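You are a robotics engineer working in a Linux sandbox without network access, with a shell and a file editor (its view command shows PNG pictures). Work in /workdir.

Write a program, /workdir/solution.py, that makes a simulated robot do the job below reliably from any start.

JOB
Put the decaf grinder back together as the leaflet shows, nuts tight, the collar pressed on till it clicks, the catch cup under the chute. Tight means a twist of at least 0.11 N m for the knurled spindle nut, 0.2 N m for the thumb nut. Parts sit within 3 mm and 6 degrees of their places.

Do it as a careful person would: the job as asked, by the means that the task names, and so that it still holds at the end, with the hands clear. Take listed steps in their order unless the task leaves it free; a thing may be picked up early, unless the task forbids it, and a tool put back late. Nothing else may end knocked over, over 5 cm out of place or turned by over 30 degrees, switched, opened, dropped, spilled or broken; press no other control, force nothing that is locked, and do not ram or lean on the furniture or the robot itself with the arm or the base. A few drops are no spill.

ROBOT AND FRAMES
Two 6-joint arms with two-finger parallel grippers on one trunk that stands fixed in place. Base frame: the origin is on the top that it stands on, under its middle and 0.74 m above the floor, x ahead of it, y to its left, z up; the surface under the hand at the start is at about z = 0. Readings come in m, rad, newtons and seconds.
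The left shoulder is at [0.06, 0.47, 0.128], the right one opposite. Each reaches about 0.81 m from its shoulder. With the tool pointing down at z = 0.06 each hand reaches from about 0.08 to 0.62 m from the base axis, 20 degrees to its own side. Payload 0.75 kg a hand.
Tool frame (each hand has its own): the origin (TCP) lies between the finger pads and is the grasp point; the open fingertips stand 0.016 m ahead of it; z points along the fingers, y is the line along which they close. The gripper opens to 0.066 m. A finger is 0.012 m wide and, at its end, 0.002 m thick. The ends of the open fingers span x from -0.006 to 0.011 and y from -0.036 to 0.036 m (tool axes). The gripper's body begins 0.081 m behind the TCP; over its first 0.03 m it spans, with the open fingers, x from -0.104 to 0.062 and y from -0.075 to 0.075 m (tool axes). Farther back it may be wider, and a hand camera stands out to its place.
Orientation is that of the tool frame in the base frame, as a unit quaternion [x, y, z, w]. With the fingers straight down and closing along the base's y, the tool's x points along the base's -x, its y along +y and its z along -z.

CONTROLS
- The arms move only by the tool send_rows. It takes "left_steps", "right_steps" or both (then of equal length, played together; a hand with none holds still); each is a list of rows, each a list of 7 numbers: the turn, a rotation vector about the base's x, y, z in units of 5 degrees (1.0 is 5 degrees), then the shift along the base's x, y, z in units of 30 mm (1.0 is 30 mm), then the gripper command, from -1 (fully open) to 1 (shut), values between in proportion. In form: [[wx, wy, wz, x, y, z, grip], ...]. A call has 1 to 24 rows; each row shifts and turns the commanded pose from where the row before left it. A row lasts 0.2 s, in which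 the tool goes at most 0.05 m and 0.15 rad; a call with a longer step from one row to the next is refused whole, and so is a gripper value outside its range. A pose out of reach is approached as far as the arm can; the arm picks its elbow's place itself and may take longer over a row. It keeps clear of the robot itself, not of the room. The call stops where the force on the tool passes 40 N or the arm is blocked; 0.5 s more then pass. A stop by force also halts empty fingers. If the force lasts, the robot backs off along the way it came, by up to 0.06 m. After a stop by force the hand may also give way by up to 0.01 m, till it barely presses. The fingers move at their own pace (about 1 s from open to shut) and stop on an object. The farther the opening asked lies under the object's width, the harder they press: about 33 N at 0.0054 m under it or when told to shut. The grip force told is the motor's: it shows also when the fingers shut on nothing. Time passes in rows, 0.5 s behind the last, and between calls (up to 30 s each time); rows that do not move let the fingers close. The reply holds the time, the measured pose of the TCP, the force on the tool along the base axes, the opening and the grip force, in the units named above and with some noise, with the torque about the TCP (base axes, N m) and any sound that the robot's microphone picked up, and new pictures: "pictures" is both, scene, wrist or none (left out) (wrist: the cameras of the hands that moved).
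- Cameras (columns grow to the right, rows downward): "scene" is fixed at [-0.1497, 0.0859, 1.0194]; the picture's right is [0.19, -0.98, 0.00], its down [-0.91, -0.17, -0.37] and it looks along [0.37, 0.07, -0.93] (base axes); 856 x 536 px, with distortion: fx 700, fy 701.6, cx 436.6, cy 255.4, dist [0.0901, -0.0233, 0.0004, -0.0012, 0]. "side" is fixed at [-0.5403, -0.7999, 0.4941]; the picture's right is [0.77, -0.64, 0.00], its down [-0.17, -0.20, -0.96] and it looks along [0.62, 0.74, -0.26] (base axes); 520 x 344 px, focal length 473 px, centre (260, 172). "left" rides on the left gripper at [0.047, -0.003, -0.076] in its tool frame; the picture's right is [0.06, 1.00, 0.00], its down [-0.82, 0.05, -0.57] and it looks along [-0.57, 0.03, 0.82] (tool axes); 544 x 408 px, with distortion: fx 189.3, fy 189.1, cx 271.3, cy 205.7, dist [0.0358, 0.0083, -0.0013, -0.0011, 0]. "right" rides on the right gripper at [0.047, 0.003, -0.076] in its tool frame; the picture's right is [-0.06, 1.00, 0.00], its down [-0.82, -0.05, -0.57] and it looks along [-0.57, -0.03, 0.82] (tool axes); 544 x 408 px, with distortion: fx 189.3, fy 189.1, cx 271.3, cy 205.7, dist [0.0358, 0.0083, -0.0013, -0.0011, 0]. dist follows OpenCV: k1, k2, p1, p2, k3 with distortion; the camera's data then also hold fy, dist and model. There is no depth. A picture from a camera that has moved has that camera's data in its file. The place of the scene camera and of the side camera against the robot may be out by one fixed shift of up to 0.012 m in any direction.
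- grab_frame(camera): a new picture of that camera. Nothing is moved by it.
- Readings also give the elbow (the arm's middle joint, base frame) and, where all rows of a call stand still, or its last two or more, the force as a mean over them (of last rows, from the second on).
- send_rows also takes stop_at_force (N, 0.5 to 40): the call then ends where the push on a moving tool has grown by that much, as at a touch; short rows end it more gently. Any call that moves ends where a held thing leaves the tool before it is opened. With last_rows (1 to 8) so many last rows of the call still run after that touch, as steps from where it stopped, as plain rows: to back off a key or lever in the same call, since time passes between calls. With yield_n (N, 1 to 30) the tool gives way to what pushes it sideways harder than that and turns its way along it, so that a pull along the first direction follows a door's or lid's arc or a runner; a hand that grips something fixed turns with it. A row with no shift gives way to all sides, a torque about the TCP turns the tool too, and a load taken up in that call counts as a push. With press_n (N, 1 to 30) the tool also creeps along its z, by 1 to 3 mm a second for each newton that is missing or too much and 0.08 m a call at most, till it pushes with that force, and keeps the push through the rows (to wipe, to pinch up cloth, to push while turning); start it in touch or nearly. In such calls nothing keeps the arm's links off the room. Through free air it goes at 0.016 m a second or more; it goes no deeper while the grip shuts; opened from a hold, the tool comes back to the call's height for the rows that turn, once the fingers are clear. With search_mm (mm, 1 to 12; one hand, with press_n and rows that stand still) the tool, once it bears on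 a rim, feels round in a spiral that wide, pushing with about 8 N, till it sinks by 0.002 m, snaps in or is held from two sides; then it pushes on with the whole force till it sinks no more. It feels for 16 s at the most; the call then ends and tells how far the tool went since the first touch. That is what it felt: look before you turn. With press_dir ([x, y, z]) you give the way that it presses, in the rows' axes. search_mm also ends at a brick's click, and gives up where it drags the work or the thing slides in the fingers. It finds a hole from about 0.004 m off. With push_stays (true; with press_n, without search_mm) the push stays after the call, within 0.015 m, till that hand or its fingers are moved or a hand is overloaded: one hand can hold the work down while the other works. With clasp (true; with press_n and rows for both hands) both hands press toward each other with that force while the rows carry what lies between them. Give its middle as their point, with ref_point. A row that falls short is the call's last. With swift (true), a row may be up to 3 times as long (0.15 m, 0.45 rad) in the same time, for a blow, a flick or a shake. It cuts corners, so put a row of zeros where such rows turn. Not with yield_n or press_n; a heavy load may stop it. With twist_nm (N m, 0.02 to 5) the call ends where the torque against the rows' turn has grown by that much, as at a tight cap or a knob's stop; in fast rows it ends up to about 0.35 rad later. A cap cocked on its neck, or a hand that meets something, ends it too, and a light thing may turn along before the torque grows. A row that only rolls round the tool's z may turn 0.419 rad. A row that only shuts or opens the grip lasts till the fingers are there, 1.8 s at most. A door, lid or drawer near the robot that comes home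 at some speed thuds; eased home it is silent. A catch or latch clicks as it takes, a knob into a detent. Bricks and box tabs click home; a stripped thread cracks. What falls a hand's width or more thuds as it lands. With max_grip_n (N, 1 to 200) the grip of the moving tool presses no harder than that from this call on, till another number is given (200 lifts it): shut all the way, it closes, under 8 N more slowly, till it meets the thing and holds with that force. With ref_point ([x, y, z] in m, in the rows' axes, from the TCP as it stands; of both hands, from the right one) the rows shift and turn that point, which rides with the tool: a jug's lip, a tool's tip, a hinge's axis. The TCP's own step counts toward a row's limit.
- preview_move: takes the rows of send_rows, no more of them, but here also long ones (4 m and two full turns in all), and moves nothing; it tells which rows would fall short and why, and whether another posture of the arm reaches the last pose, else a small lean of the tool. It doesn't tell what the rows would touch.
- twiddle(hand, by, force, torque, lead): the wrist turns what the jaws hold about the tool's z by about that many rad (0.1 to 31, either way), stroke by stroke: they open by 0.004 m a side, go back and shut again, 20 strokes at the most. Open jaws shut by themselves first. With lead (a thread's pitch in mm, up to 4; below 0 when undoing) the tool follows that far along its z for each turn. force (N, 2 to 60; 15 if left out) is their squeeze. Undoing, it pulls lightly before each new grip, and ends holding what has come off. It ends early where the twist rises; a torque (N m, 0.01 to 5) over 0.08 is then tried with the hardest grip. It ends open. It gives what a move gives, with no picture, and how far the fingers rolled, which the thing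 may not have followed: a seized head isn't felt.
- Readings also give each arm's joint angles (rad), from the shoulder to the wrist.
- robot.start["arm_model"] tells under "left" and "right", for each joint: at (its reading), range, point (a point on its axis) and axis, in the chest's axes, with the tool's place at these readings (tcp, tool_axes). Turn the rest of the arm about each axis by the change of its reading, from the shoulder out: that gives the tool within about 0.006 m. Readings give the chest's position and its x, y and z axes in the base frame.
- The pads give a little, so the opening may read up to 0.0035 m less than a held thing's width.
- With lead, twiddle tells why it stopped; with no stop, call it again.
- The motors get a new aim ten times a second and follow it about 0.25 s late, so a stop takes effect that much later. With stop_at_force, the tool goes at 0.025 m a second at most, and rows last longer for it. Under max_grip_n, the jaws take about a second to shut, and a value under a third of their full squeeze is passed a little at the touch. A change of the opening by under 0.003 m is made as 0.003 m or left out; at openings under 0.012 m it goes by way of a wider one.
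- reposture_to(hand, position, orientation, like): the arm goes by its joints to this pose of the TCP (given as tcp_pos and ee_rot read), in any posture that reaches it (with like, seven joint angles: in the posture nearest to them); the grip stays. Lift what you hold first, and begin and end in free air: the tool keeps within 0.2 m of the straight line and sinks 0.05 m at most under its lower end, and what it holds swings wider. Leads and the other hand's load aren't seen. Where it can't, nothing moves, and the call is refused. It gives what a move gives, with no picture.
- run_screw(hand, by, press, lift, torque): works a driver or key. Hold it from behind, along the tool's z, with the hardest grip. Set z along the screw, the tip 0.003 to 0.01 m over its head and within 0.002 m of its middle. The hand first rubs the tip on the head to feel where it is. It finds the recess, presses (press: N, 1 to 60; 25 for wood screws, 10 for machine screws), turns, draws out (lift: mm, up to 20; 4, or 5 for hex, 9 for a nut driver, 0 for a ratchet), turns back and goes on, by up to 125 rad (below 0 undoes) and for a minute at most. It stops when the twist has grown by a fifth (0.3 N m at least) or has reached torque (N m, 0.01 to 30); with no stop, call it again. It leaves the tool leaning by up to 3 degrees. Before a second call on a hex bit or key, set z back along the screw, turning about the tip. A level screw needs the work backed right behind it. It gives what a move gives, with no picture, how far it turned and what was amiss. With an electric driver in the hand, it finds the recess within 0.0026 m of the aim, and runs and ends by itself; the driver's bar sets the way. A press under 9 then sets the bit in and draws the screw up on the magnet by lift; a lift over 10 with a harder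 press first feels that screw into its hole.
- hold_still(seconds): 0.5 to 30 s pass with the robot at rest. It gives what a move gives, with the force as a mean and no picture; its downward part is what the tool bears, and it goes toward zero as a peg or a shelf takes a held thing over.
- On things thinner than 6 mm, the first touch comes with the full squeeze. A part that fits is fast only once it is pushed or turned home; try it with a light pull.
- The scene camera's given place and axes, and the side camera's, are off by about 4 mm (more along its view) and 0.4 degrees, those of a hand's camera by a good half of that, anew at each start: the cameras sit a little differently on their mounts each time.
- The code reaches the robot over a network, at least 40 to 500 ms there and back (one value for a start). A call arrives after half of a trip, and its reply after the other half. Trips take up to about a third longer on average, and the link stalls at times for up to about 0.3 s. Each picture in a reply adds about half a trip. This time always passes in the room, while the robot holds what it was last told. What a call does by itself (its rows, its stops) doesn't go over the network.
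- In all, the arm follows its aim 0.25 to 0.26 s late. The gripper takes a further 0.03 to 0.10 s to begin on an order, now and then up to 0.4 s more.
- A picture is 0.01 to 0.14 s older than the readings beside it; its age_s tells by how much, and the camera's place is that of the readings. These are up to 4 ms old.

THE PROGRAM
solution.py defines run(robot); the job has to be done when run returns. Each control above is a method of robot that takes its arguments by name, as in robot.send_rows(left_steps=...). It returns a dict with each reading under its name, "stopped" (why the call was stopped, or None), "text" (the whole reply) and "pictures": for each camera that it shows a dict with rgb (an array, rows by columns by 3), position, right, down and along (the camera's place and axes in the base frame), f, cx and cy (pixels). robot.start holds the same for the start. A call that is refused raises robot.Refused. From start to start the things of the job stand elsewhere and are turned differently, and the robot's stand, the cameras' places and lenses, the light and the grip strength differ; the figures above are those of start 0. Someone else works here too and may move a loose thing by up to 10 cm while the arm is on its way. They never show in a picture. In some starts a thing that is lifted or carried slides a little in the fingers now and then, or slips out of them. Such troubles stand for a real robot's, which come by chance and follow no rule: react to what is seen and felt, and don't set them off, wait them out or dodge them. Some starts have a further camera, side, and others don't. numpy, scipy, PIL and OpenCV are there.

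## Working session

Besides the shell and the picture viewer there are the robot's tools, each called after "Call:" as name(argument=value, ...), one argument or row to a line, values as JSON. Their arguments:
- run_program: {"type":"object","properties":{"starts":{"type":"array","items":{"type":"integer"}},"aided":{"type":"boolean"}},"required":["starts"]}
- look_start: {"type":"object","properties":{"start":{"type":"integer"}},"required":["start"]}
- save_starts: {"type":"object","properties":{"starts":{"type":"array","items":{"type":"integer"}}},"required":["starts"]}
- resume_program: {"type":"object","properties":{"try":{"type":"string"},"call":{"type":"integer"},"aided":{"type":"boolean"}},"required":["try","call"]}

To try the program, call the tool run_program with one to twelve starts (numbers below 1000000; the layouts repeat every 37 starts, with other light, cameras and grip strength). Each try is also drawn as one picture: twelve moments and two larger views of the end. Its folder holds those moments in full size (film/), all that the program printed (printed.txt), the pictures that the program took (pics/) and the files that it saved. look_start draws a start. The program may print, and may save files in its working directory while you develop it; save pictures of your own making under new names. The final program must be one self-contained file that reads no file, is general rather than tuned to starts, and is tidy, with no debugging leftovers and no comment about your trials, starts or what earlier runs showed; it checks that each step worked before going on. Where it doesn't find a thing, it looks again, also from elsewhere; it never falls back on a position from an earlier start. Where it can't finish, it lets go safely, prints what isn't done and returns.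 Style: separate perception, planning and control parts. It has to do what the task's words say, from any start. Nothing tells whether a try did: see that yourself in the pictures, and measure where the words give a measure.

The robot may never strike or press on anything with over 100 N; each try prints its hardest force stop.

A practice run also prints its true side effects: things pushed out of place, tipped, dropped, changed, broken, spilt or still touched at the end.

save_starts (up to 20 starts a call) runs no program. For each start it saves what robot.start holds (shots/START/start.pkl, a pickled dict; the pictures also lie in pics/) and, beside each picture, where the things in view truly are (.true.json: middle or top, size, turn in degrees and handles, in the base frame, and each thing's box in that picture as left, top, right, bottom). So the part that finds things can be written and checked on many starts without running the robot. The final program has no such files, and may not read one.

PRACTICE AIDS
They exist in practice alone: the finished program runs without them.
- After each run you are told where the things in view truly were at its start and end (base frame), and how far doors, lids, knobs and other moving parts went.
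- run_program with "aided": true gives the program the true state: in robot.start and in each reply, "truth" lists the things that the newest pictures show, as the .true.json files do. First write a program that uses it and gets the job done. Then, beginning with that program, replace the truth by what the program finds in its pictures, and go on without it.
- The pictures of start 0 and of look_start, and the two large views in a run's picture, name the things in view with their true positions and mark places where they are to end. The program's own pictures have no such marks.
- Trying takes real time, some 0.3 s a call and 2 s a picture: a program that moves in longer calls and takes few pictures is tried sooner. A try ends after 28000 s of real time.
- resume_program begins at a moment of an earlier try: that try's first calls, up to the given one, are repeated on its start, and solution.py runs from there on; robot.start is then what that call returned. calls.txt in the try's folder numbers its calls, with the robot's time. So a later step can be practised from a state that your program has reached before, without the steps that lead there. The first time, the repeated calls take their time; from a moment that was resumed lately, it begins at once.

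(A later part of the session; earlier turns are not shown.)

```bash
cd /workdir; ls; ls dev; wc -l dev/*.py; cat dev/kin.py; cat dev/xlib.py
```

```text
dev
pics
runs
shots
solution.py
start0
S.pkl
V.pkl
V2.pkl
ba.py
d4.pkl
e1.py
e2.py
e3.py
e4.py
e5.py
geo.py
kin.py
mont.py
t1.py
t10.py
t2.py
t3.py
t4.py
t5.py
t6.py
t7.py
t8.py
t9.py
v
xlib.py
  118 dev/ba.py
   10 dev/e1.py
   34 dev/e2.py
   37 dev/e3.py
   23 dev/e4.py
   20 dev/e5.py
   46 dev/geo.py
   27 dev/kin.py
   16 dev/mont.py
   11 dev/t1.py
   34 dev/t10.py
   14 dev/t2.py
   48 dev/t3.py
   38 dev/t4.py
   30 dev/t5.py
   15 dev/t6.py
    6 dev/t7.py
   54 dev/t8.py
   15 dev/t9.py
   25 dev/xlib.py
  621 total
import numpy as np
from scipy.spatial.transform import Rotation as Rot
def Rz(a): c,s=np.cos(a),np.sin(a); return np.array([[c,-s,0],[s,c,0],[0,0,1.]])
def Ry(a): c,s=np.cos(a),np.sin(a); return np.array([[c,0,s],[0,1.,0],[-s,0,c]])
SH={'left':np.array([0.06,0.47,0.128]),'right':np.array([0.06,-0.47,0.128])}
SG={'left':-1,'right':1}
UP=np.array([0.05955,0,0.3]); FORE=0.3; HAND=0.1997
LO=np.array([-3.05,-1.815,0.035,-3.05,-1.83,-3.05]);HI=np.array([3.05,1.2217,3.1,3.05,2.199,3.05])
def q6(l): return np.delete(np.array(l,float),2)
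def chain(h,q):
    s=SG[h]; R=Rz(s*q[0]); p=SH[h]; ax=[np.array([0,0,s*1.]),R[:,1]]; pt=[p,p]
    R=R@Ry(q[1]); p=p+R@UP; ax.append(R[:,1]); pt.append(p)
    R=R@Ry(q[2]); p=p+R[:,2]*FORE; ax.append(s*R[:,2]); pt.append(p)
    R=R@Rz(s*q[3]); ax.append(R[:,1]); pt.append(p)
    R=R@Ry(q[4]); ax.append(s*R[:,2]); pt.append(p)
    R=R@Rz(s*q[5]); p=p+R[:,2]*HAND
    return p,R,np.array(ax),np.array(pt)
def fk(h,q): return chain(h,q)[:2]
def ik(h,p,R):
    s=SG[h]; w=p-R[:,2]*HAND-SH[h]; a=np.arctan2(w[1],w[0]); r=np.hypot(w[0],w[1]); d=np.linalg.norm(w); L=np.linalg.norm(UP)
    c=(d*d-L*L-FORE**2)/(2*L*FORE)
    if abs(c)>1: return None
    e=np.arccos(c); up=np.arctan2(r,w[2])-np.arctan2(FORE*np.sin(e),L+FORE*np.cos(e)); off=np.arctan2(UP[0],UP[2])
    q2=up-off;q4=e+off
    M=(Rz(a)@Ry(q2+q4)).T@R
    return np.array([s*a,q2,q4,s*np.arctan2(M[1,2],M[0,2]),np.arccos(np.clip(M[2,2],-1,1)),s*np.arctan2(M[2,1],-M[2,0])])
def okq(q,m=0.05): return q is not None and (q>LO+m).all() and (q<HI-m).all() and q[2]>0.4 and q[4]>0.3
import numpy as np, cv2, pickle, time, os
from scipy.spatial.transform import Rotation as Rot
DOWN=np.array([[-1,0,0],[0,1,0],[0,0,-1.]])
def Rz(a): return Rot.from_rotvec([0,0,a]).as_matrix()
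def Ry(a): return Rot.from_rotvec([0,a,0]).as_matrix()
def Rx(a): return Rot.from_rotvec([a,0,0]).as_matrix()
class X:
    def __init__(s,robot):
        s.r=robot; s.last=robot.start; s.grip={'left':-1,'right':-1}; s.n=0; s.log=[]
        s.cmd={h:s.pose(h) for h in('left','right')}
    def pose(s,h): return np.array(s.last[h+'_tcp_pos']),Rot.from_quat(s.last[h+'_ee_rot']).as_matrix()
    def move(s,h,p,R=None,step=0.04,still=0,base='cmd',**kw):
        p0,R0=s.cmd[h] if base=='cmd' else s.pose(h)
        if R is None:R=R0
        dp=np.array(p)-p0; w=Rot.from_matrix(R@R0.T).as_rotvec()
        n=int(max(1,np.ceil(np.linalg.norm(dp)/step),np.ceil(np.linalg.norm(w)/0.12)))
        rows=[list(w/n/np.radians(5))+list(dp/n/0.03)+[s.grip[h]]]*n+[[0]*6+[s.grip[h]]]*still
        for i in range(0,len(rows),24):
            s.last=s.r.send_rows(**{h+'_steps':[list(map(float,r)) for r in rows[i:i+24]]},pictures='none',**kw)
            if s.last['stopped']: print('STOP',s.last['stopped']);break
        s.cmd[h]=(np.array(p),R)
        q,Q=s.pose(h)
        if 0: print(h,"t",s.last['t'],'cmd',np.round(p,4),'err mm',np.round((q-p)*1000,1),'deg',np.round(np.degrees(Rot.from_matrix(Q@R.T).as_rotvec()),2),'F',s.last[h+'_wrist_force'],s.last[h+'_joint angles'])
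    def pic(s,c):
        r=s.r.grab_frame(camera=c); s.log.append(r); return r
```

```bash
cd /workdir; cat dev/geo.py dev/ba.py dev/mont.py; ls shots/0 shots/0/pics; cat shots/0/pics/000_scene.true.json | head -c 5000
```

```text
import numpy as np, cv2, json, pickle
def load(path):
    c=json.load(open(path+'.json')); c['rgb']=cv2.imread(path+'.png')[:,:,::-1]; return c
def KD(c):
    return np.array([[c['f'],0,c['cx']],[0,c.get('fy',c['f']),c['cy']],[0,0,1.]]),np.array(c.get('dist',[0]*5),float)
def RT(c):
    R=np.array([c['right'],c['down'],c['along']],float).T
    u,_,v=np.linalg.svd(R); return u@v,np.array(c['position'],float)
def proj(c,P,R=None,t=None):
    if R is None: R,t=RT(c)
    q=(np.asarray(P,float)-t)@R
    x=q[...,0]/q[...,2];y=q[...,1]/q[...,2]
    k1,k2,p1,p2,k3=c.get('dist',[0]*5)
    r2=x*x+y*y; g=1+r2*(k1+r2*(k2+r2*k3))
    return np.stack([c['f']*(x*g+2*p1*x*y+p2*(r2+2*x*x))+c['cx'],c.get('fy',c['f'])*(y*g+p1*(r2+2*y*y)+2*p2*x*y)+c['cy']],-1)
def things(s):
    import glob
    th={}
    for f in glob.glob(f'/workdir/shots/{s}/pics/*.true.json'):
        for t in json.load(open(f))['things']: th[(t['name'],tuple(t['centre']))]=t
    return list(th.values())
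from scipy.spatial.transform import Rotation as Rot
def Rz(a): return Rot.from_rotvec([0,0,a]).as_matrix()
def bright(rgb,g=0.7): return np.ascontiguousarray((255*(rgb[:,:,::-1]/255.)**g).astype(np.uint8))
def zoom(im,cx,cy,s,size):
    k=size/s
    M=np.array([[k,0,size/2-cx*k],[0,k,size/2-cy*k]])
    return cv2.warpAffine(im,M,(size,size),flags=cv2.INTER_CUBIC),M
def ticks(im,M,step=10):
    k=M[0,0]
    for a in (0,1):
        lo=-M[a,2]/k; hi=(im.shape[1-a]-M[a,2])/k
        for v in range(int(np.ceil(lo/step))*step,int(hi),step):
            p=int(round(v*k+M[a,2]))
            if a==0: cv2.line(im,(p,0),(p,8),(0,255,255)); cv2.putText(im,str(v),(p-10,20),0,0.35,(0,255,255))
            else: cv2.line(im,(0,p),(8,p),(0,255,255)); cv2.putText(im,str(v),(10,p+4),0,0.35,(0,255,255))
    return im
def rays(c,uv,R=None,t=None):
    K,d=KD(c); 
    if R is None: R,t=RT(c)
    n=cv2.undistortPoints(np.asarray(uv,float).reshape(-1,1,2),K,d).reshape(-1,2)
    v=np.c_[n,np.ones(len(n))]@R.T
    return v/np.linalg.norm(v,axis=1)[:,None]
def onplane(c,uv,z,R=None,t=None):
    if R is None: R,t=RT(c)
    v=rays(c,uv,R,t); return t+v*((z-t[2])/v[:,2])[:,None]
"""dev-only: edge-based bundle adjustment of shapes and true camera poses"""
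import sys; sys.path.insert(0,'/workdir/dev')
from geo import *
from scipy.ndimage import map_coordinates
P0=dict(pw=95,pd=91,pt=8,pr=3,bw=87,by0=-10,by1=86,bt=103,br=6,sy=38,sx=66,st=120,spt=155,
 bear_R=10.8,bear_r=4.4,sw_R=17,sw_hub=7.5,sw_r=4.4,cone_top=9,cone_r=4.4,bush_R=8.8,bush_r=4.4,nut_R=10,nut_r=4,th_R=12.7,th_r=3.5,
 ring_R=24,ring_r=18,col_R=32,col_z=20,col_n=26.5,col_r=20.5,hop_R=28.8,hop_r=26,lid_R=29,lid_z=10,cup_R=26,hs_R=28.3,hs_r=24.5,hs_ear=12,hs_ez=8,hs_h=4,sw_z=2)
def circles(n,p):
    return {'brass bearing':[(p['bear_R'],8),(p['bear_r'],8)],'sweeper':[(p['sw_R'],p['sw_z']),(p['sw_r'],9)],'cone burr':[(p['cone_top'],20),(p['cone_r'],20)],
    'red bush':[(p['bush_R'],9),(p['bush_r'],9)],'knurled spindle nut':[(p['nut_R'],12),(p['nut_r'],12)],'thumb nut':[(p['th_R'],14),(p['th_r'],14)],
    'ring burr':[(p['ring_R'],28),(p['ring_r'],28)],'grind collar':[(p['col_R'],p['col_z']),(p['col_r'],30)],'bean hopper':[(p['hop_R'],75),(p['hop_r'],75)],
    'knobbed lid':[(p['lid_R'],p['lid_z'])],'catch cup':[(p['cup_R'],58)],'burr housing':[(p['hs_R'],34),(p['hs_r'],34),(p['hs_h'],p['hs_ez'],p['sx']),(p['hs_h'],p['hs_ez'],-p['sx'])]}.get(n,[])
def boxsil(lo,hi,r,eye,n=14):
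    lo=np.array(lo,float)+r;hi=np.array(hi,float)-r
    P=[];T=[];V=[]
    s=np.linspace(0.04,0.96,n)
    for a in range(3):
        b,c=(a+1)%3,(a+2)%3
        for sb in(0,1):
            for sc in(0,1):
                q=np.zeros((n,3)); q[:,a]=lo[a]+s*(hi[a]-lo[a]); q[:,b]=(lo,hi)[sb][b]; q[:,c]=(lo,hi)[sc][c]
                d=np.array([eye[b]-q[0,b],eye[c]-q[0,c]])*[2*sb-1,2*sc-1]
                L=np.hypot(*d); th=np.arctan2(d[1],d[0]); be=np.arccos(min(1,r/L))
                c1=(th+be+np.pi)%(2*np.pi)-np.pi;c2=(th-be+np.pi)%(2*np.pi)-np.pi
                ang=c1 if abs(c1-np.pi/4)<abs(c2-np.pi/4) else c2
                ok=0.12<ang<np.pi/2-0.12 or (abs(ang-np.pi/4)<np.pi/4 and ((b==2 and sb and ang<.8) or (c==2 and sc and ang>.8)))
                q[:,b]+=r*np.cos(ang)*(2*sb-1); q[:,c]+=r*np.sin(ang)*(2*sc-1)
                t=np.zeros((n,3));t[:,a]=1
                P.append(q);T.append(t);V.append(np.full(n,bool(ok and (a!=2 or hi[2]-lo[2]>20))))
    return np.concatenate(P),np.concatenate(T),np.concatenate(V)
def hitbox(P,eye,lo,hi):
    d=eye-P
    with np.errstate(divide='ignore',invalid='ignore'):
        a=(np.array(lo)-P)/d;b=(np.array(hi)-P)/d
    t0=np.minimum(a,b).max(1);t1=np.maximum(a,b).min(1)
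    return (t1>np.maximum(t0,0.02))&(t0<1)
def model(th,p,eye,only=None):
    """points (m), tangents, visible, ids"""
    Ps=[];Ts=[];Vs=[];I=[]
    m=[t for t in th if 'motor' in t['name']][0]
    Rm=Rz(np.radians(m['yaw']));om=np.array(m['centre'])*[1,1,0]
    e=Rm.T@(eye-om)*1000
    blo,bhi=[-p['bw'],p['by0'],0],[p['bw'],p['by1'],p['bt']]
    def add(P,T,V,R,o,i): Ps.append(P/1000@R.T+o);Ts.append(T@R.T);Vs.append(V);I.extend([i]*len(P))
    P,T,V=boxsil([-p['pw'],-p['pd'],0],[p['pw'],p['pd'],p['pt']],p['pr'],e); add(P,T,V&~hitbox(P,e,np.array(blo)-2,np.array(bhi)+2),Rm,om,'plate')
    P,T,V=boxsil(blo,bhi,p['br'],e)
    g=P+(P-e)*((P[:,2]-8)/(e[2]-P[:,2]))[:,None]
    add(P,T,V&(P[:,2]>14)&((abs(g[:,0])>99)|(abs(g[:,1])>95)),Rm,om,'body')
    for t in th:
        for c in circles(t['name'],p):
            a=np.arange(24)*2*np.pi/24
            P=np.c_[c[0]*np.cos(a)+(c[2] if len(c)>2 else 0),c[0]*np.sin(a),np.full(24,c[1])];T=np.c_[-np.sin(a),np.cos(a),0*a]
            R=Rz(np.radians(t['yaw']));o=np.array(t['centre'])*[1,1,0]
            W=(P/1000@R.T+o-om)@Rm*1000
            V=~hitbox(W,e,np.array(blo)-3,np.array(bhi)+3)
            v=eye-o; 
            if v[2]/np.linalg.norm(v)<0.6: V&=False
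            add(P,T,V,R,o,t['name'])
    return np.concatenate(Ps),np.concatenate(Ts),np.concatenate(Vs),np.array(I)
def fingermask(c):
    m=np.ones(c['rgb'].shape[:2],np.uint8)
    if c['f']<300:
        cv2.fillPoly(m,[np.array([[0,160],[216,146],[222,190],[135,380],[90,408],[0,408]]),np.array([[544,170],[320,146],[316,190],[385,380],[420,408],[544,408]])],0)
    return m
def prep(c):
    im=cv2.GaussianBlur(c['rgb'].astype(np.float32),(0,0),0.6)
    c['im']=im; c['mask']=fingermask(c)
def samp(im,uv):
    if uv.size==0: raise cv2.error('empty')
    sh=uv.shape[:-1]; u=uv.reshape(sh[0],-1,2).astype(np.float32)
    return cv2.remap(im,u[...,0],u[...,1],cv2.INTER_LINEAR,borderMode=cv2.BORDER_REPLICATE).reshape(sh+im.shape[2:])
def visible(c,P,V,R,t):
    q=(P-t)@R; uv=proj(c,P,R,t); h,w=c['mask'].shape
    ok=V.astype(bool)&(q[:,2]>0.02)&(np.hypot(q[:,0],q[:,1])<2.2*q[:,2])&(uv[:,0]>4)&(uv[:,0]<w-5)&(uv[:,1]>4)&(uv[:,1]<h-5)
    ii=np.clip(np.nan_to_num(uv),0,[w-1,h-1]).astype(int); return ok&(c['mask'][ii[:,1],ii[:,0]]>0)
def normals(c,P,T,R,t):
    uv=proj(c,P,R,t); d=proj(c,P+T*1e-4,R,t)-uv; d/=np.linalg.norm(d,axis=1)[:,None]; return uv,np.c_[d[:,1],-d[:,0]]
def search(c,uv,n,rng):
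    s=np.arange(-rng-1,rng+1.01,0.25); d=np.c_[-n[:,1],n[:,0]]
    pr=sum(samp(c['im'],uv[:,None]+s[None,:,None]*n[:,None]+k*d[:,None]) for k in(-.7,0,.7))/3
    g=np.linalg.norm(pr[:,6:]-pr[:,:-6],axis=2); s=s[3:-3]
    pk=np.zeros_like(g);pk[:,1:-1]=(g[:,1:-1]>=g[:,2:])&(g[:,1:-1]>g[:,:-2])
    k=(g*pk*np.exp(-0.5*(s/rng)**2)).argmax(1).clip(1,len(s)-2); i=np.arange(len(k))
    a,b,cc=g[i,k-1],g[i,k],g[i,k+1]
    off=s[k]+0.25*np.clip(0.5*(a-cc)/np.minimum(a-2*b+cc,-1e-6),-1,1)
    return uv+off[:,None]*n,np.clip(b/20,0,1)*(pk[i,k]>0)*(b>6)
def apply(R,t,x): return Rot.from_rotvec(x[:3]).as_matrix()@R,t+x[3:]
def coarse(c,th,p,R,t,rng=7,pivot=0.2):
    P,T,V,I=model(th,p,t); ok=visible(c,P,V,R,t); P=P[ok];T=T[ok]
    uv,n=normals(c,P,T,R,t)
    im=cv2.GaussianBlur(np.log(c['im']+15),(0,0),1.3); gx=cv2.Sobel(im,cv2.CV_32F,1,0)/8;gy=cv2.Sobel(im,cv2.CV_32F,0,1)/8
    best=(-1,)
    g=np.radians(np.arange(-rng,rng+.01,0.5))
    for rz in np.radians(np.arange(-min(rng,5),min(rng,5)+.1,1)):
        W=np.array([[a,b,rz] for a in g for b in g]); Rs=Rot.from_rotvec(W).as_matrix()
        Q=np.einsum('kji,nj->kni',Rs,P-t)+t
        u=proj(c,Q,R,t)
        sc=np.minimum(np.linalg.norm(samp(gx,u)*n[:,:1]+samp(gy,u)*n[:,1:],axis=2),0.12).sum(1)
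        k=sc.argmax()
        if sc[k]>best[0]:best=(sc[k],W[k])
    return apply(R,t,np.r_[best[1],0,0,0])
def fitcam(c,th,p,R,t,rngs=(6,4,3,2,1.5),prior=0.006):
    t0=t.copy()
    for rng in rngs:
        P,T,V,I=model(th,p,t); ok=visible(c,P,V,R,t); P=P[ok];T=T[ok]
        uv,n=normals(c,P,T,R,t); m,w=search(c,uv,n,rng)
        for it in range(4):
            f=lambda x:((proj(c,P,*apply(R,t,x))-m)*n).sum(1)
            r=f(np.zeros(6)); J=np.stack([(f(e*1e-5)-r)/1e-5 for e in np.eye(6)],1)
            ww=w/(1+(r/(rng/4))**2)/max(1,rng/2)**2
            H=J.T@(J*ww[:,None])+np.diag([1,1,1]+[1/prior**2]*3); g=J.T@(ww*r)+np.r_[0,0,0,(t-t0)/prior**2]
            R,t=apply(R,t,-np.linalg.solve(H,g))
    return R,t,dict(n=len(P),inl=float((w*(abs(r)<0.7)).sum()/len(P)),sd=np.sqrt(np.diag(np.linalg.inv(H))),H=H)
def draw(c,th,p,R,t,k=2):
    im=cv2.resize(bright(c['rgb']),None,fx=k,fy=k,interpolation=cv2.INTER_CUBIC)
    P,T,V,I=model(th,p,t); ok=visible(c,P,V,R,t)
    for u in proj(c,P[ok],R,t): cv2.circle(im,tuple(np.round(((u+.5)*k-.5)*8).astype(int)),6,(0,255,0),-1,cv2.LINE_AA,3)
    return im
import cv2,numpy as np,sys
def mont(ims,cols,scale=1.0,labels=None):
    ims=[cv2.resize(i,None,fx=scale,fy=scale,interpolation=cv2.INTER_AREA if scale<1 else cv2.INTER_CUBIC) for i in ims]
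    h=max(i.shape[0] for i in ims);w=max(i.shape[1] for i in ims)
    rows=(len(ims)+cols-1)//cols
    out=np.zeros((rows*h,cols*w,3),np.uint8)
    for k,i in enumerate(ims):
        if i.ndim==2:i=cv2.cvtColor(i,cv2.COLOR_GRAY2BGR)
        i=i.copy()
        if labels: cv2.putText(i,str(labels[k]),(3,14),0,0.5,(0,255,0),1)
        out[k//cols*h:k//cols*h+i.shape[0],k%cols*w:k%cols*w+i.shape[1]]=i
    return out
if __name__=='__main__':
    out,cols,scale=sys.argv[1],int(sys.argv[2]),float(sys.argv[3])
    fs=sys.argv[4:]
    cv2.imwrite(out,mont([cv2.imread(f) for f in fs],cols,scale,[f.split('/')[1]+' '+f.split('/')[-1][:-4] for f in fs]))
shots/0:
pics
start.pkl

shots/0/pics:
000_left.json
000_left.png
000_left.true.json
000_right.json
000_right.png
000_right.true.json
000_scene.json
000_scene.png
000_scene.true.json
000_side.json
000_side.png
000_side.true.json
{"time_s": 0.0, "things": [{"name": "grinder motor", "centre": [0.324, 0.17, 0.078], "size": [0.19, 0.182, 0.155], "yaw": -90.0, "tilt": 0, "foot_top_z": [0.0, 0.155], "box": [373, 125, 513, 274]}, {"name": "brass bearing", "centre": [0.136, 0.265, 0.004], "size": [0.022, 0.021, 0.008], "yaw": 5.0, "tilt": 0, "foot_top_z": [0.0, 0.008], "box": [351, 303, 366, 319]}, {"name": "sweeper", "centre": [0.182, 0.249, 0.005], "size": [0.035, 0.034, 0.009], "yaw": 85.0, "tilt": 0, "foot_top_z": [0.0, 0.009], "box": [364, 274, 387, 297]}, {"name": "cone burr", "centre": [0.268, 0.407, 0.01], "size": [0.035, 0.033, 0.02], "yaw": 144.0, "tilt": 0, "foot_top_z": [0.0, 0.02], "box": [278, 205, 302, 226]}, {"name": "red bush", "centre": [0.441, 0.303, 0.005], "size": [0.018, 0.017, 0.009], "yaw": -165.0, "tilt": 0, "foot_top_z": [0.0, 0.009], "box": [374, 128, 385, 139]}, {"name": "burr housing", "centre": [0.357, 0.524, 0.017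], "size": [0.157, 0.057, 0.034], "yaw": -1.0, "tilt": 0, "foot_top_z": [0.0, 0.034], "box": [210, 112, 256, 197]}, {"name": "ring burr", "centre": [0.306, -0.034, 0.014], "size": [0.049, 0.048, 0.028], "yaw": -81.0, "tilt": 0, "foot_top_z": [0.0, 0.028], "box": [555, 224, 590, 260]}, {"name": "bean hopper", "centre": [0.339, -0.202, 0.038], "size": [0.058, 0.057, 0.075], "yaw": -71.0, "tilt": 0, "foot_top_z": [0.0, 0.075], "box": [665, 208, 719, 260]}, {"name": "knobbed lid", "centre": [0.155, 0.011, 0.014], "size": [0.058, 0.058, 0.028], "yaw": 133.0, "tilt": 0, "foot_top_z": [0.0, 0.028], "box": [508, 311, 548, 350]}, {"name": "catch cup", "centre": [0.16, 0.108, 0.029], "size": [0.052, 0.052, 0.058], "yaw": 67.0, "tilt": 0, "foot_top_z": [0.0, 0.058], "box": [446, 288, 484, 333]}, {"name": "knurled spindle nut", "centre": [0.148, 0.356, 0.006], "size": [0.021, 0.02, 0.012], "yaw": -105.0, "tilt": 0, "foot_top_z": [0.0, 0.012], "box": [293, 284, 308, 300]}, {"name": "thumb nut", "centre": [0.385, 0.299, 0.007], "size": [0.026, 0.025, 0.014], "yaw": 158.0, "tilt": 0, "foot_top_z": [0.0, 0.014], "box": [365, 154, 382, 170]}, {"name": "thumb nut", "centre": [0.16, -0.089, 0.007], "size": [0.026, 0.025, 0.014], "yaw": 51.0, "tilt": 0, "foot_top_z": [0.0, 0.014], "box": [587, 331, 606, 349]}, {"name": "grind collar", "centre": [0.437, -0.084, 0.015], "size": [0.065, 0.065, 0.03], "yaw": -80.0, "tilt": 0, "foot_top_z": [0.0, 0.03], "box": [594, 162, 627, 195]}, {"name": "grinder leaflet", "centre": [0.575, 0.284, 0.133], "size": [0.42, 0.193, 0.265], "yaw": -90.0, "tilt": 0, "foot_top_z": [0.0, 0.265], "box": [274, -27, 552, 138]}]}
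```

View /workdir/start0/pics/000_scene.png

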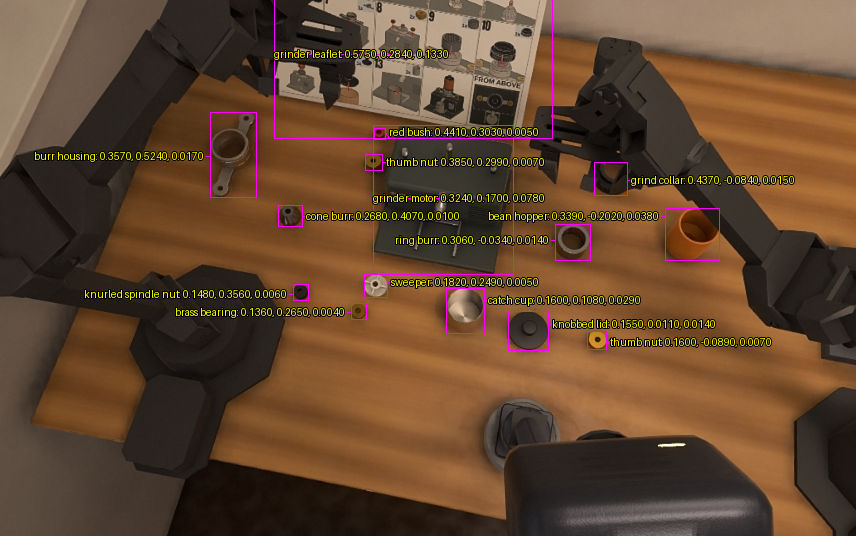

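View /workdir/start0/pics/000_left.png

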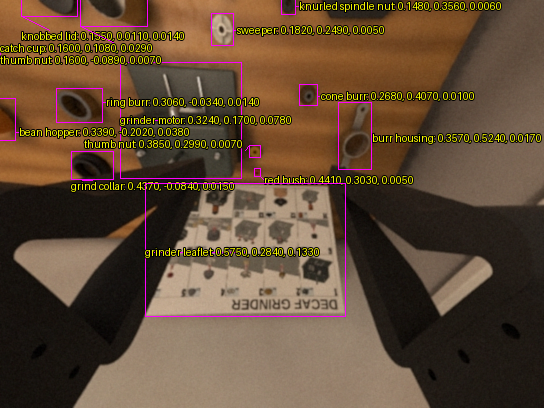

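View /workdir/start0/pics/000_side.png

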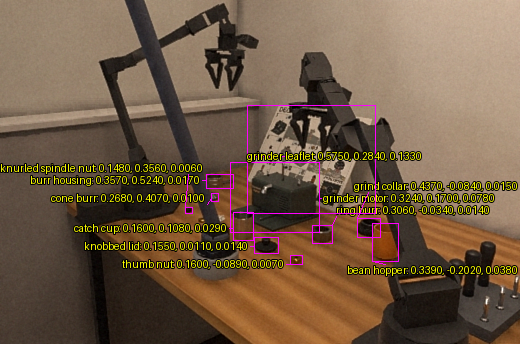

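```bash
cd /workdir; cat dev/e2.py dev/e3.py dev/t8.py dev/t10.py; cat dev/t6.py dev/t5.py
```

```text
def run(robot):
    x=X(robot)
    T={}
    for t in robot.start['truth']: T.setdefault(t['name'],t)
    rec=[]
    def shot(h,tag):
        r=x.pic(h); p=dict(r['pictures'][h]); 
        rec.append(dict(tag=tag,hand=h,pic=p,truth=r['truth'],read={k:v for k,v in x.last.items() if k not in('pictures','truth')},cmd=x.cmd[h]))
    x.move('right',[0.3,-0.25,0.2],DOWN)
    for h,names in(('left',['brass bearing','sweeper','knurled spindle nut','cone burr','burr housing','thumb nut','red bush']),('right',['ring burr','grind collar','bean hopper','knobbed lid'])):
        for n in names:
            c=np.array(T[n]['centre']); top=T[n]['foot_top_z'][1]
            x.move(h,[x.cmd[h][0][0],x.cmd[h][0][1],0.2])
            yaw=0 if n not in('thumb nut','red bush') else -np.pi/2
            R=Rz(yaw)@DOWN; f=Rz(yaw)@np.array([1,0,0])
            x.move(h,c*[1,1,0]+[0,0,0.2],R,still=2); shot(h,n)
            x.move(h,c*[1,1,0]+[0,0,top+0.035],R,still=2); shot(h,n)
            x.move(h,c*[1,1,0]+[0,0,top+0.035]+f*0.035,R,still=2); shot(h,n)
        x.move(h,[x.cmd[h][0][0],x.cmd[h][0][1],0.22])
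        if h=='left':
            for yaw in (0,-45,-90,-135,45,90):
                R=Rz(np.radians(yaw))@DOWN
                x.move(h,[0.36,0.17,0.25],R,still=2); shot(h,'motor')
                x.move(h,[0.36,0.17,0.19],R,still=2); shot(h,'motor')
            x.move(h,[0.16,0.108,0.22],DOWN,still=2); shot(h,'cup')
            x.move(h,[0.16,0.108,0.10],DOWN,still=2); shot(h,'cup')
            x.move(h,[0.16,0.108,0.22],DOWN,still=2)
            x.move(h,[0.2,0.25,0.25],Ry(-0.6)@DOWN,still=2); shot(h,'motor')
            x.move(h,[0.22,0.25,0.12],Ry(-0.6)@DOWN,still=2); shot(h,'motor')
            x.move(h,[0.22,0.25,0.25],DOWN,still=2)
            x.move(h,[0.3,0.55,0.25],DOWN,still=2)
    x.move('right',[0.25,-0.45,0.25],DOWN)
    x.pic('scene')
    pickle.dump(dict(rec=rec,start=robot.start),open('rec.pkl','wb'))
def run(robot):
    x=X(robot); rng=np.random.default_rng(int(robot.start['left_tcp_pos'][0]*1e4))
    T={}
    for t in robot.start['truth']: T[(t['name'],tuple(t['centre']))]=t
    rec=[]
    def shot(h,tag):
        r=x.pic(h); p=dict(r['pictures'][h])
        for t in r['truth']: T[(t['name'],tuple(t['centre']))]=t
        rec.append(dict(tag=tag,hand=h,pic=p,truth=r['truth'],read={k:v for k,v in x.last.items() if k not in('pictures','truth')},cmd=x.cmd[h]))
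    def go(h,p,R):
        p0,R0=x.cmd[h]; w=Rot.from_matrix(R@R0.T).as_rotvec()
        if not all(okq(ik(h,p0+(p-p0)*s,Rot.from_rotvec(w*s).as_matrix()@R0)) for s in np.linspace(0.1,1,10)): return False
        qs=np.array([ik(h,p0+(p-p0)*s,Rot.from_rotvec(w*s).as_matrix()@R0) for s in np.linspace(0,1,20)])
        if abs(np.diff(qs,axis=0)).max()>1: return False
        x.move(h,p,R,still=1); return True
    M=[t for t in T.values() if 'motor' in t['name']][0]; mc=np.array(M['centre'])*[1,1,0]
    x.move('right',[0.25,-0.5,0.25],DOWN); x.move('left',[0.25,0.55,0.25],DOWN)
    shot('scene','park') if 0 else rec.append(dict(tag='scene',hand='scene',pic=x.pic('scene')['pictures']['scene']))
    for h in ('left','right'):
        n=0
        for it in range(3000):
            if n>=(30 if h=='left' else 8): break
            az=np.arctan2(*(mc-SH[h])[1::-1])
            R=Rot.from_rotvec(np.r_[rng.normal(0,0.03 if n%2 else 0.18,2),0]).as_matrix()@Rz(az+rng.uniform(-2,2) if h=='left' else az+rng.uniform(-.6,.6))@DOWN
            p=mc+np.r_[rng.uniform(-.08,.08,2),rng.uniform(.195,.27)] if h=='left' else mc+np.r_[rng.uniform(-.2,.05),rng.uniform(-.3,-.1),rng.uniform(.19,.22)]
            if p[0]<0.43 and p[0]>0.15 and go(h,p,R): shot(h,'motor'); n+=1
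        x.move(h,x.cmd[h][0]*[1,1,0]+[0,0,0.2],Rz(-0.5 if h=='left' else 0.5)@DOWN)
        for t in list(T.values()):
            c=np.array(t['centre'])*[1,1,0]
            if t['name'] in('grinder motor','grinder leaflet','tap handle') or (c[1]>0.05)!=(h=='left') or np.linalg.norm(c[:2])<0.17 or np.linalg.norm((c-SH[h])[:2])<0.2 or (c[0]>0.42 and c[1]>0): continue
            az=np.arctan2(*(c-SH[h])[1::-1]); R=Rz(az+rng.uniform(-.7,.7))@DOWN
            if not go(h,c+[0,0,0.2],R): continue
            shot(h,t['name'])
            if np.abs((c-mc)[:2]).max()>0.16 and go(h,c+[0,0,max(0.05,t['size'][2]+0.04)],R):
                shot(h,t['name']); go(h,c+[0,0,0.2],R)
        x.move(h,[0.25,SH[h][1],0.25],DOWN)
    pickle.dump(dict(rec=rec,start=robot.start,things=list(T.values())),open('rec.pkl','wb'))
from ba import *; from mont import mont
from scipy.optimize import least_squares
np.set_printoptions(precision=2,suppress=True,linewidth=220)
def intool(rd,c,h):
    P=np.array(rd[h+'_tcp_pos']);Q=Rot.from_quat(rd[h+'_ee_rot']).as_matrix();R,t=RT(c)
    return Q.T@R,Q.T@(t-P)
D=pickle.load(open('../runs/007_start0/rec.pkl','rb'))
views=[];cams={}
for r in D:
    if r['tag']=='g' and r['read'][r['hand']+'_opening']>0.005:
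        h=r['hand'];views.append((('0',h),r['pic'],r['read'][h+'_opening']));cams.setdefault(('0',h),intool(r['read'],r['pic'],h))
for s in range(1,40):
    st=pickle.load(open(f'../shots/{s}/start.pkl','rb'))
    for h in('left','right'):
        views.append(((str(s),h),st['pictures'][h],st[h+'_opening']));cams[str(s),h]=intool(st,st['pictures'][h],h)
A=np.array([np.r_[t*1000,np.degrees(Rot.from_matrix(R).as_euler('ZYX'))] for k,(R,t) in cams.items() if k[1]=='left']);print(A.mean(0),A.std(0))
print([ (round(v[1]['f']),v[1]['rgb'].shape[:2]) for v in views[10::8]])
for v in views: prep(v[1])
F=np.array([[6,0.3,16],[-5,0,16],[26,19,-38],[-24,3.5,-45.]])
def pts(F,op):
    P=[];T=[]
    for sg in(-1,1):
        G=(F+[0,op*500,0])*[1,sg,1]/1000
        for a,b,s in((0,2,np.linspace(.04,.7,14)),(1,0,np.linspace(.2,.8,6)),(1,3,np.linspace(.04,.8,14))):
            P.append(G[a]+s[:,None]*(G[b]-G[a]));T.append(np.tile((G[b]-G[a])/np.linalg.norm(G[b]-G[a]),(len(s),1)))
    return np.concatenate(P),np.concatenate(T)
if __name__=='__main__':
    # initial values from hand-picked points in two pictures
    R,t=cams['0','right'];v=[x for x in views if x[0]==('0','right')]
    cl={0:([230,186],[234,204],[45,240],[165,400],[372,178],[369,197],[560,216],[463,398]),3:([273,184],[274,202],[150,233],[237,398],[328,180],[328,198],[455,217],[388,400])}
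    def f(x):
        G=x.reshape(4,3);return np.concatenate([(proj(v[k][1],np.r_[(G+[0,v[k][2]*500,0])*[1,-1,1],G+[0,v[k][2]*500,0]]/1000,R,t)-np.array(cl[k])/1.1).ravel() for k in cl])
    F=least_squares(f,F.ravel()).x.reshape(4,3);print(F)
    X={k:np.zeros(6) for k in cams};keys=list(cams);sg=np.array([.003]*3+[.0022]*3)
    for rng in(8,8,6,4,3,2,2,1.5,1.5):
        n=12+6*len(keys);H=np.zeros((n,n));g=np.zeros(n);er=[]
        for k,c,op in views:
            R,t=apply(*cams[k],X[k]);P,T=pts(F,op);uv,nn=normals(c,P,T,R,t);m,w=search(c,uv,nn,rng)
            f=lambda F=F,x=X[k]:((proj(c,pts(F,op)[0],*apply(*cams[k],x))-m)*nn).sum(1)
            e=f();J=np.zeros((len(e),n));a=12+6*keys.index(k)
            J[:,:12]=np.stack([(f(F+d.reshape(4,3)*.01)-e)/.01 for d in np.eye(12)],1)*(rng<5);J[:,a:a+6]=np.stack([(f(x=X[k]+d*1e-5)-e)/1e-5 for d in np.eye(6)],1)
            ww=w/(1+(e/(rng/4))**2)*4;H+=J.T@(J*ww[:,None]);g+=J.T@(ww*e);er.append(np.median(abs(e)))
        pr=np.r_[[1,1,1,1,1,1,1,1,30,1,1,30],np.tile(1/sg**2,len(keys))];x=np.r_[np.zeros(12),np.concatenate([X[k] for k in keys])]
        d=-np.linalg.solve(H+np.diag(pr),g+pr*x);F=F+d[:12].reshape(4,3)
        for i,k in enumerate(keys):X[k]=X[k]+d[12+6*i:18+6*i]
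        print(rng,np.mean(er),np.max(er))
    print(F);A=np.array(list(X.values()))*1000;print(A.mean(0),A.std(0),abs(A).max(0))
    for s in('0','9','12','32'):print(s,X[s,'left']*1000,X[s,'right']*1000)
    ims=[]
    for k,c,op in views[0:9:4]+views[20:90:25]:
        im=cv2.resize(bright(c['rgb'],.55),None,fx=2,fy=2)
        for u in proj(c,pts(F,op)[0],*apply(*cams[k],X[k])): cv2.circle(im,tuple(np.round(((u+.5)*2-.5)*8).astype(int)),8,(0,255,0),-1,cv2.LINE_AA,3)
        ims.append(im[260:600,250:850])
    cv2.imwrite('v/a.png',mont(ims,3))
from ba import *
np.set_printoptions(precision=2,suppress=True,linewidth=220)
V,TH,p=pickle.load(open('V2.pkl','rb'))
p['cup_R']=24.7
S=[]
for s in range(40):
    c=load(f'../shots/{s}/pics/000_scene'); prep(c); th=[t for t in things(s) if t['name'] not in('tap handle','grinder leaflet')]
    R,t=RT(c); R,t=coarse(c,th,p,R,t,1.5); R,t,q=fitcam(c,th,p,R,t,(3,2,1.5),0.01); S.append(dict(pic=c,R=R,t=t,q=q,th=th,hand='scene',start=s))
print([round(r['q']['inl'],2) for r in S])
for r in V: r['th']=TH[r['start']]; prep(r['pic'])
def feat(rgb):
    l=np.log(cv2.GaussianBlur(rgb.astype(np.float32),(0,0),0.6)+8); return np.stack([l[...,1],l[...,0]-l[...,1],l[...,1]-l[...,2]],-1)
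Z={'brass bearing':(7.3,8),'thumb nut':(8.5,14),'sweeper':(12,3),'cone burr':(6.5,20),'red bush':(6.4,9),'knurled spindle nut':(7.2,12),'burr housing':(27,34),'ring burr':(21,28),'grind collar':(24,28),'bean hopper':(22,75),'knobbed lid':(20,10),'catch cup':(15,58),'grinder motor':(30,100)}
out={}
for r in S+[r for r in V if r['q']['inl']>0.6][::2]:
    c=r['pic'];f=feat(c['rgb']);R,t=r['R'],r['t']
    g=np.stack(np.meshgrid(np.linspace(.05,.55,60),np.linspace(-.3,.55,90),[0]),-1).reshape(-1,3); ok=visible(c,g,np.ones(len(g),bool),R,t)
    w=samp(f,proj(c,g[ok],R,t)); w=w[(w[:,1]+w[:,2])>0.65]; w0=np.median(w,0)
    k='S' if r['hand']=='scene' else 'W'
    out.setdefault(('wood abs',k),[]).append(w0); out.setdefault(('wood',k),[]).extend(w[::40]-w0)
    for x in r['th']:
        rr,z=Z[x['name']];a=np.arange(12)*np.pi/6;P=np.c_[x['centre'][0]+rr*np.cos(a)/1000,x['centre'][1]+rr*np.sin(a)/1000,np.full(12,z/1000)]
        if x['name']=='grinder motor': P+=Rz(np.radians(x['yaw']))@[0,.036,0]
        v=t-P[0]
        if not visible(c,P,np.ones(12,bool),R,t).all() or v[2]/np.linalg.norm(v)<.65: continue
        u=proj(c,P,R,t)
        if x['name']!='grinder motor':
            uv,n=normals(c,P*0+x['centre']*np.array([1,1,0])+np.c_[np.cos(a),np.sin(a),0*a]*(x['size'][1]/2+.015),np.c_[-np.sin(a),np.cos(a),0*a],R,t)
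            if np.median(samp(f,uv)[:,1:].sum(1))<.7*w0[1:].sum(): continue
        out.setdefault((x['name'],k),[]).append(np.median(samp(f,u),0)-w0)
for k in sorted(out):
    a=np.array(out[k]);print(k,len(a),*[np.percentile(a[:,i],[3,16,50,84,97]) for i in range(3)])
for r in S: del r['pic']['im'],r['pic']['mask']
pickle.dump(S,open('S.pkl','wb'))
from t4 import *
for s in (0,9,12,32):
  for h in ('left',):
    D=[r for r in pickle.load(open(f'/workdir/runs/005_start{s}/rec.pkl','rb'))['rec'] if r['hand']==h]
    E=[];TF=[];TQ=[]
    for r in D:
        rd=r['read'];q=q6(rd[h+'_joint angles']);P,Rt,ax,pt=chain(h,q);qc=ik(h,*r['cmd'])
        F=np.array(rd[h+'_wrist_force']);T=np.array(rd[h+'_wrist_torque'])
        E.append(qc-q);TF.append([ax[j]@(T+np.cross(P-pt[j],F)) for j in range(6)]);TQ.append(tau(h,q))
    E=np.array(E)*1000;TF=np.array(TF);TQ=np.array(TQ)
    if s==0:
        for e,a,b in list(zip(E,TF,TQ))[:22]: print(e.round(0),a,b[1:5])
    for j in range(6):
        A=np.c_[TF[:,j],TQ[:,j],np.ones(len(E))]; x=np.linalg.lstsq(A,E[:,j],rcond=None)[0]
        print(s,j,x,'res',(E[:,j]-A@x).std().round(2),'fric',np.percentile(TF[:,j],[10,50,90]),np.percentile(E[:,j],[10,50,90]))
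from t4 import *
def rows2(r,mode):
    h=r['hand'];q=q6(r['read'][h+'_joint angles']);P,Rt,ax,pt=chain(h,q);R0,t0=RT(r['pic'])
    y=np.r_[Rot.from_matrix(r['R']@R0.T).as_rotvec(),r['t']-t0]
    J=np.array([np.r_[ax[j],np.cross(ax[j],t0-pt[j])] for j in range(6)]).T
    Z=np.zeros((3,3)); tq=tau(h,q)
    rot=lambda A,o:np.vstack([A,np.cross(A.T,t0-o).T])
    F=np.array(r['read'][h+'_wrist_force']);T=np.array(r['read'][h+'_wrist_torque'])
    tf=np.array([ax[j]@(T+np.cross(P-pt[j],F)) for j in range(6)])
    C={'o':(J,[.05]*6),'m':(np.vstack([Z,Rt]),[.003]*3),'M':(np.vstack([Rt,Z]),[.004]*3),'g':((J*tq)[:,1:5],[.02,.02,.1,.1]),
     't':(np.vstack([Z,np.eye(3)]),[.01]*3),'r':(rot(np.eye(3),SH[h])[:,:2],[.01]*2),
     'l':(np.vstack([np.zeros((3,2)),np.array([pt[2]-pt[1],pt[3]-pt[2]]).T]),[.01]*2),
     'b':(J*np.tanh(tf/[.3,.5,.3,.05,.05,.03]),[.02]*6),'s':((J*np.tanh(tq/[.1,.1,.1,.01,.01,.01]))[:,1:5],[.02]*4),'q':(J*(q-[.7,0,1.2,0,1.7,.5]),[.02]*6)}
    return y,np.hstack([C[k][0] for k in mode]),np.concatenate([C[k][1] for k in mode]),[(k,len(C[k][1])) for k in mode]
for mode in ('omM','omMt','omMr','omMl','omMtg','omMtr','omMtl','omMtrg','omMtb','omMts','omMtq','omMtrglbsq'):
  out=[]
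  for s in (0,9,12,32):
    for h in ('left','right'):
        D=[r for r in V if r['start']==s and r['hand']==h and r['q']['inl']>0.6 and r['q']['sd'][3:].max()<0.002 and np.linalg.norm(r['t']-r['pic']['position'])<0.02]
        A=[rows2(r,mode) for r in D]; w=np.ones(len(D))
        for it in range(6):
            Ws=[np.linalg.inv(np.linalg.inv(r['q']['H'])*0.1+np.diag([.0005**2]*3+[.0001**2]*3))*k for r,k in zip(D,w)]
            H=sum(a[1].T@W@a[1] for a,W in zip(A,Ws))+np.diag(1/A[0][2]**2); x=np.linalg.solve(H,sum(a[1].T@W@a[0] for a,W in zip(A,Ws)))
            E=np.array([a[0]-a[1]@x for a in A]); chi=np.array([e@W@e/k for e,W,k in zip(E,Ws,w)]); w=1/(1+chi/30)
        out.append(np.median(chi))
        if mode in('omMt','omMtrg'):
            i=0;txt=''
            for k,n in A[0][3]: txt+=f' {k}{np.round(x[i:i+n]*1000,1)}'; i+=n
            print('   ',s,h,len(D),txt)
  print(mode,np.array(out))
```

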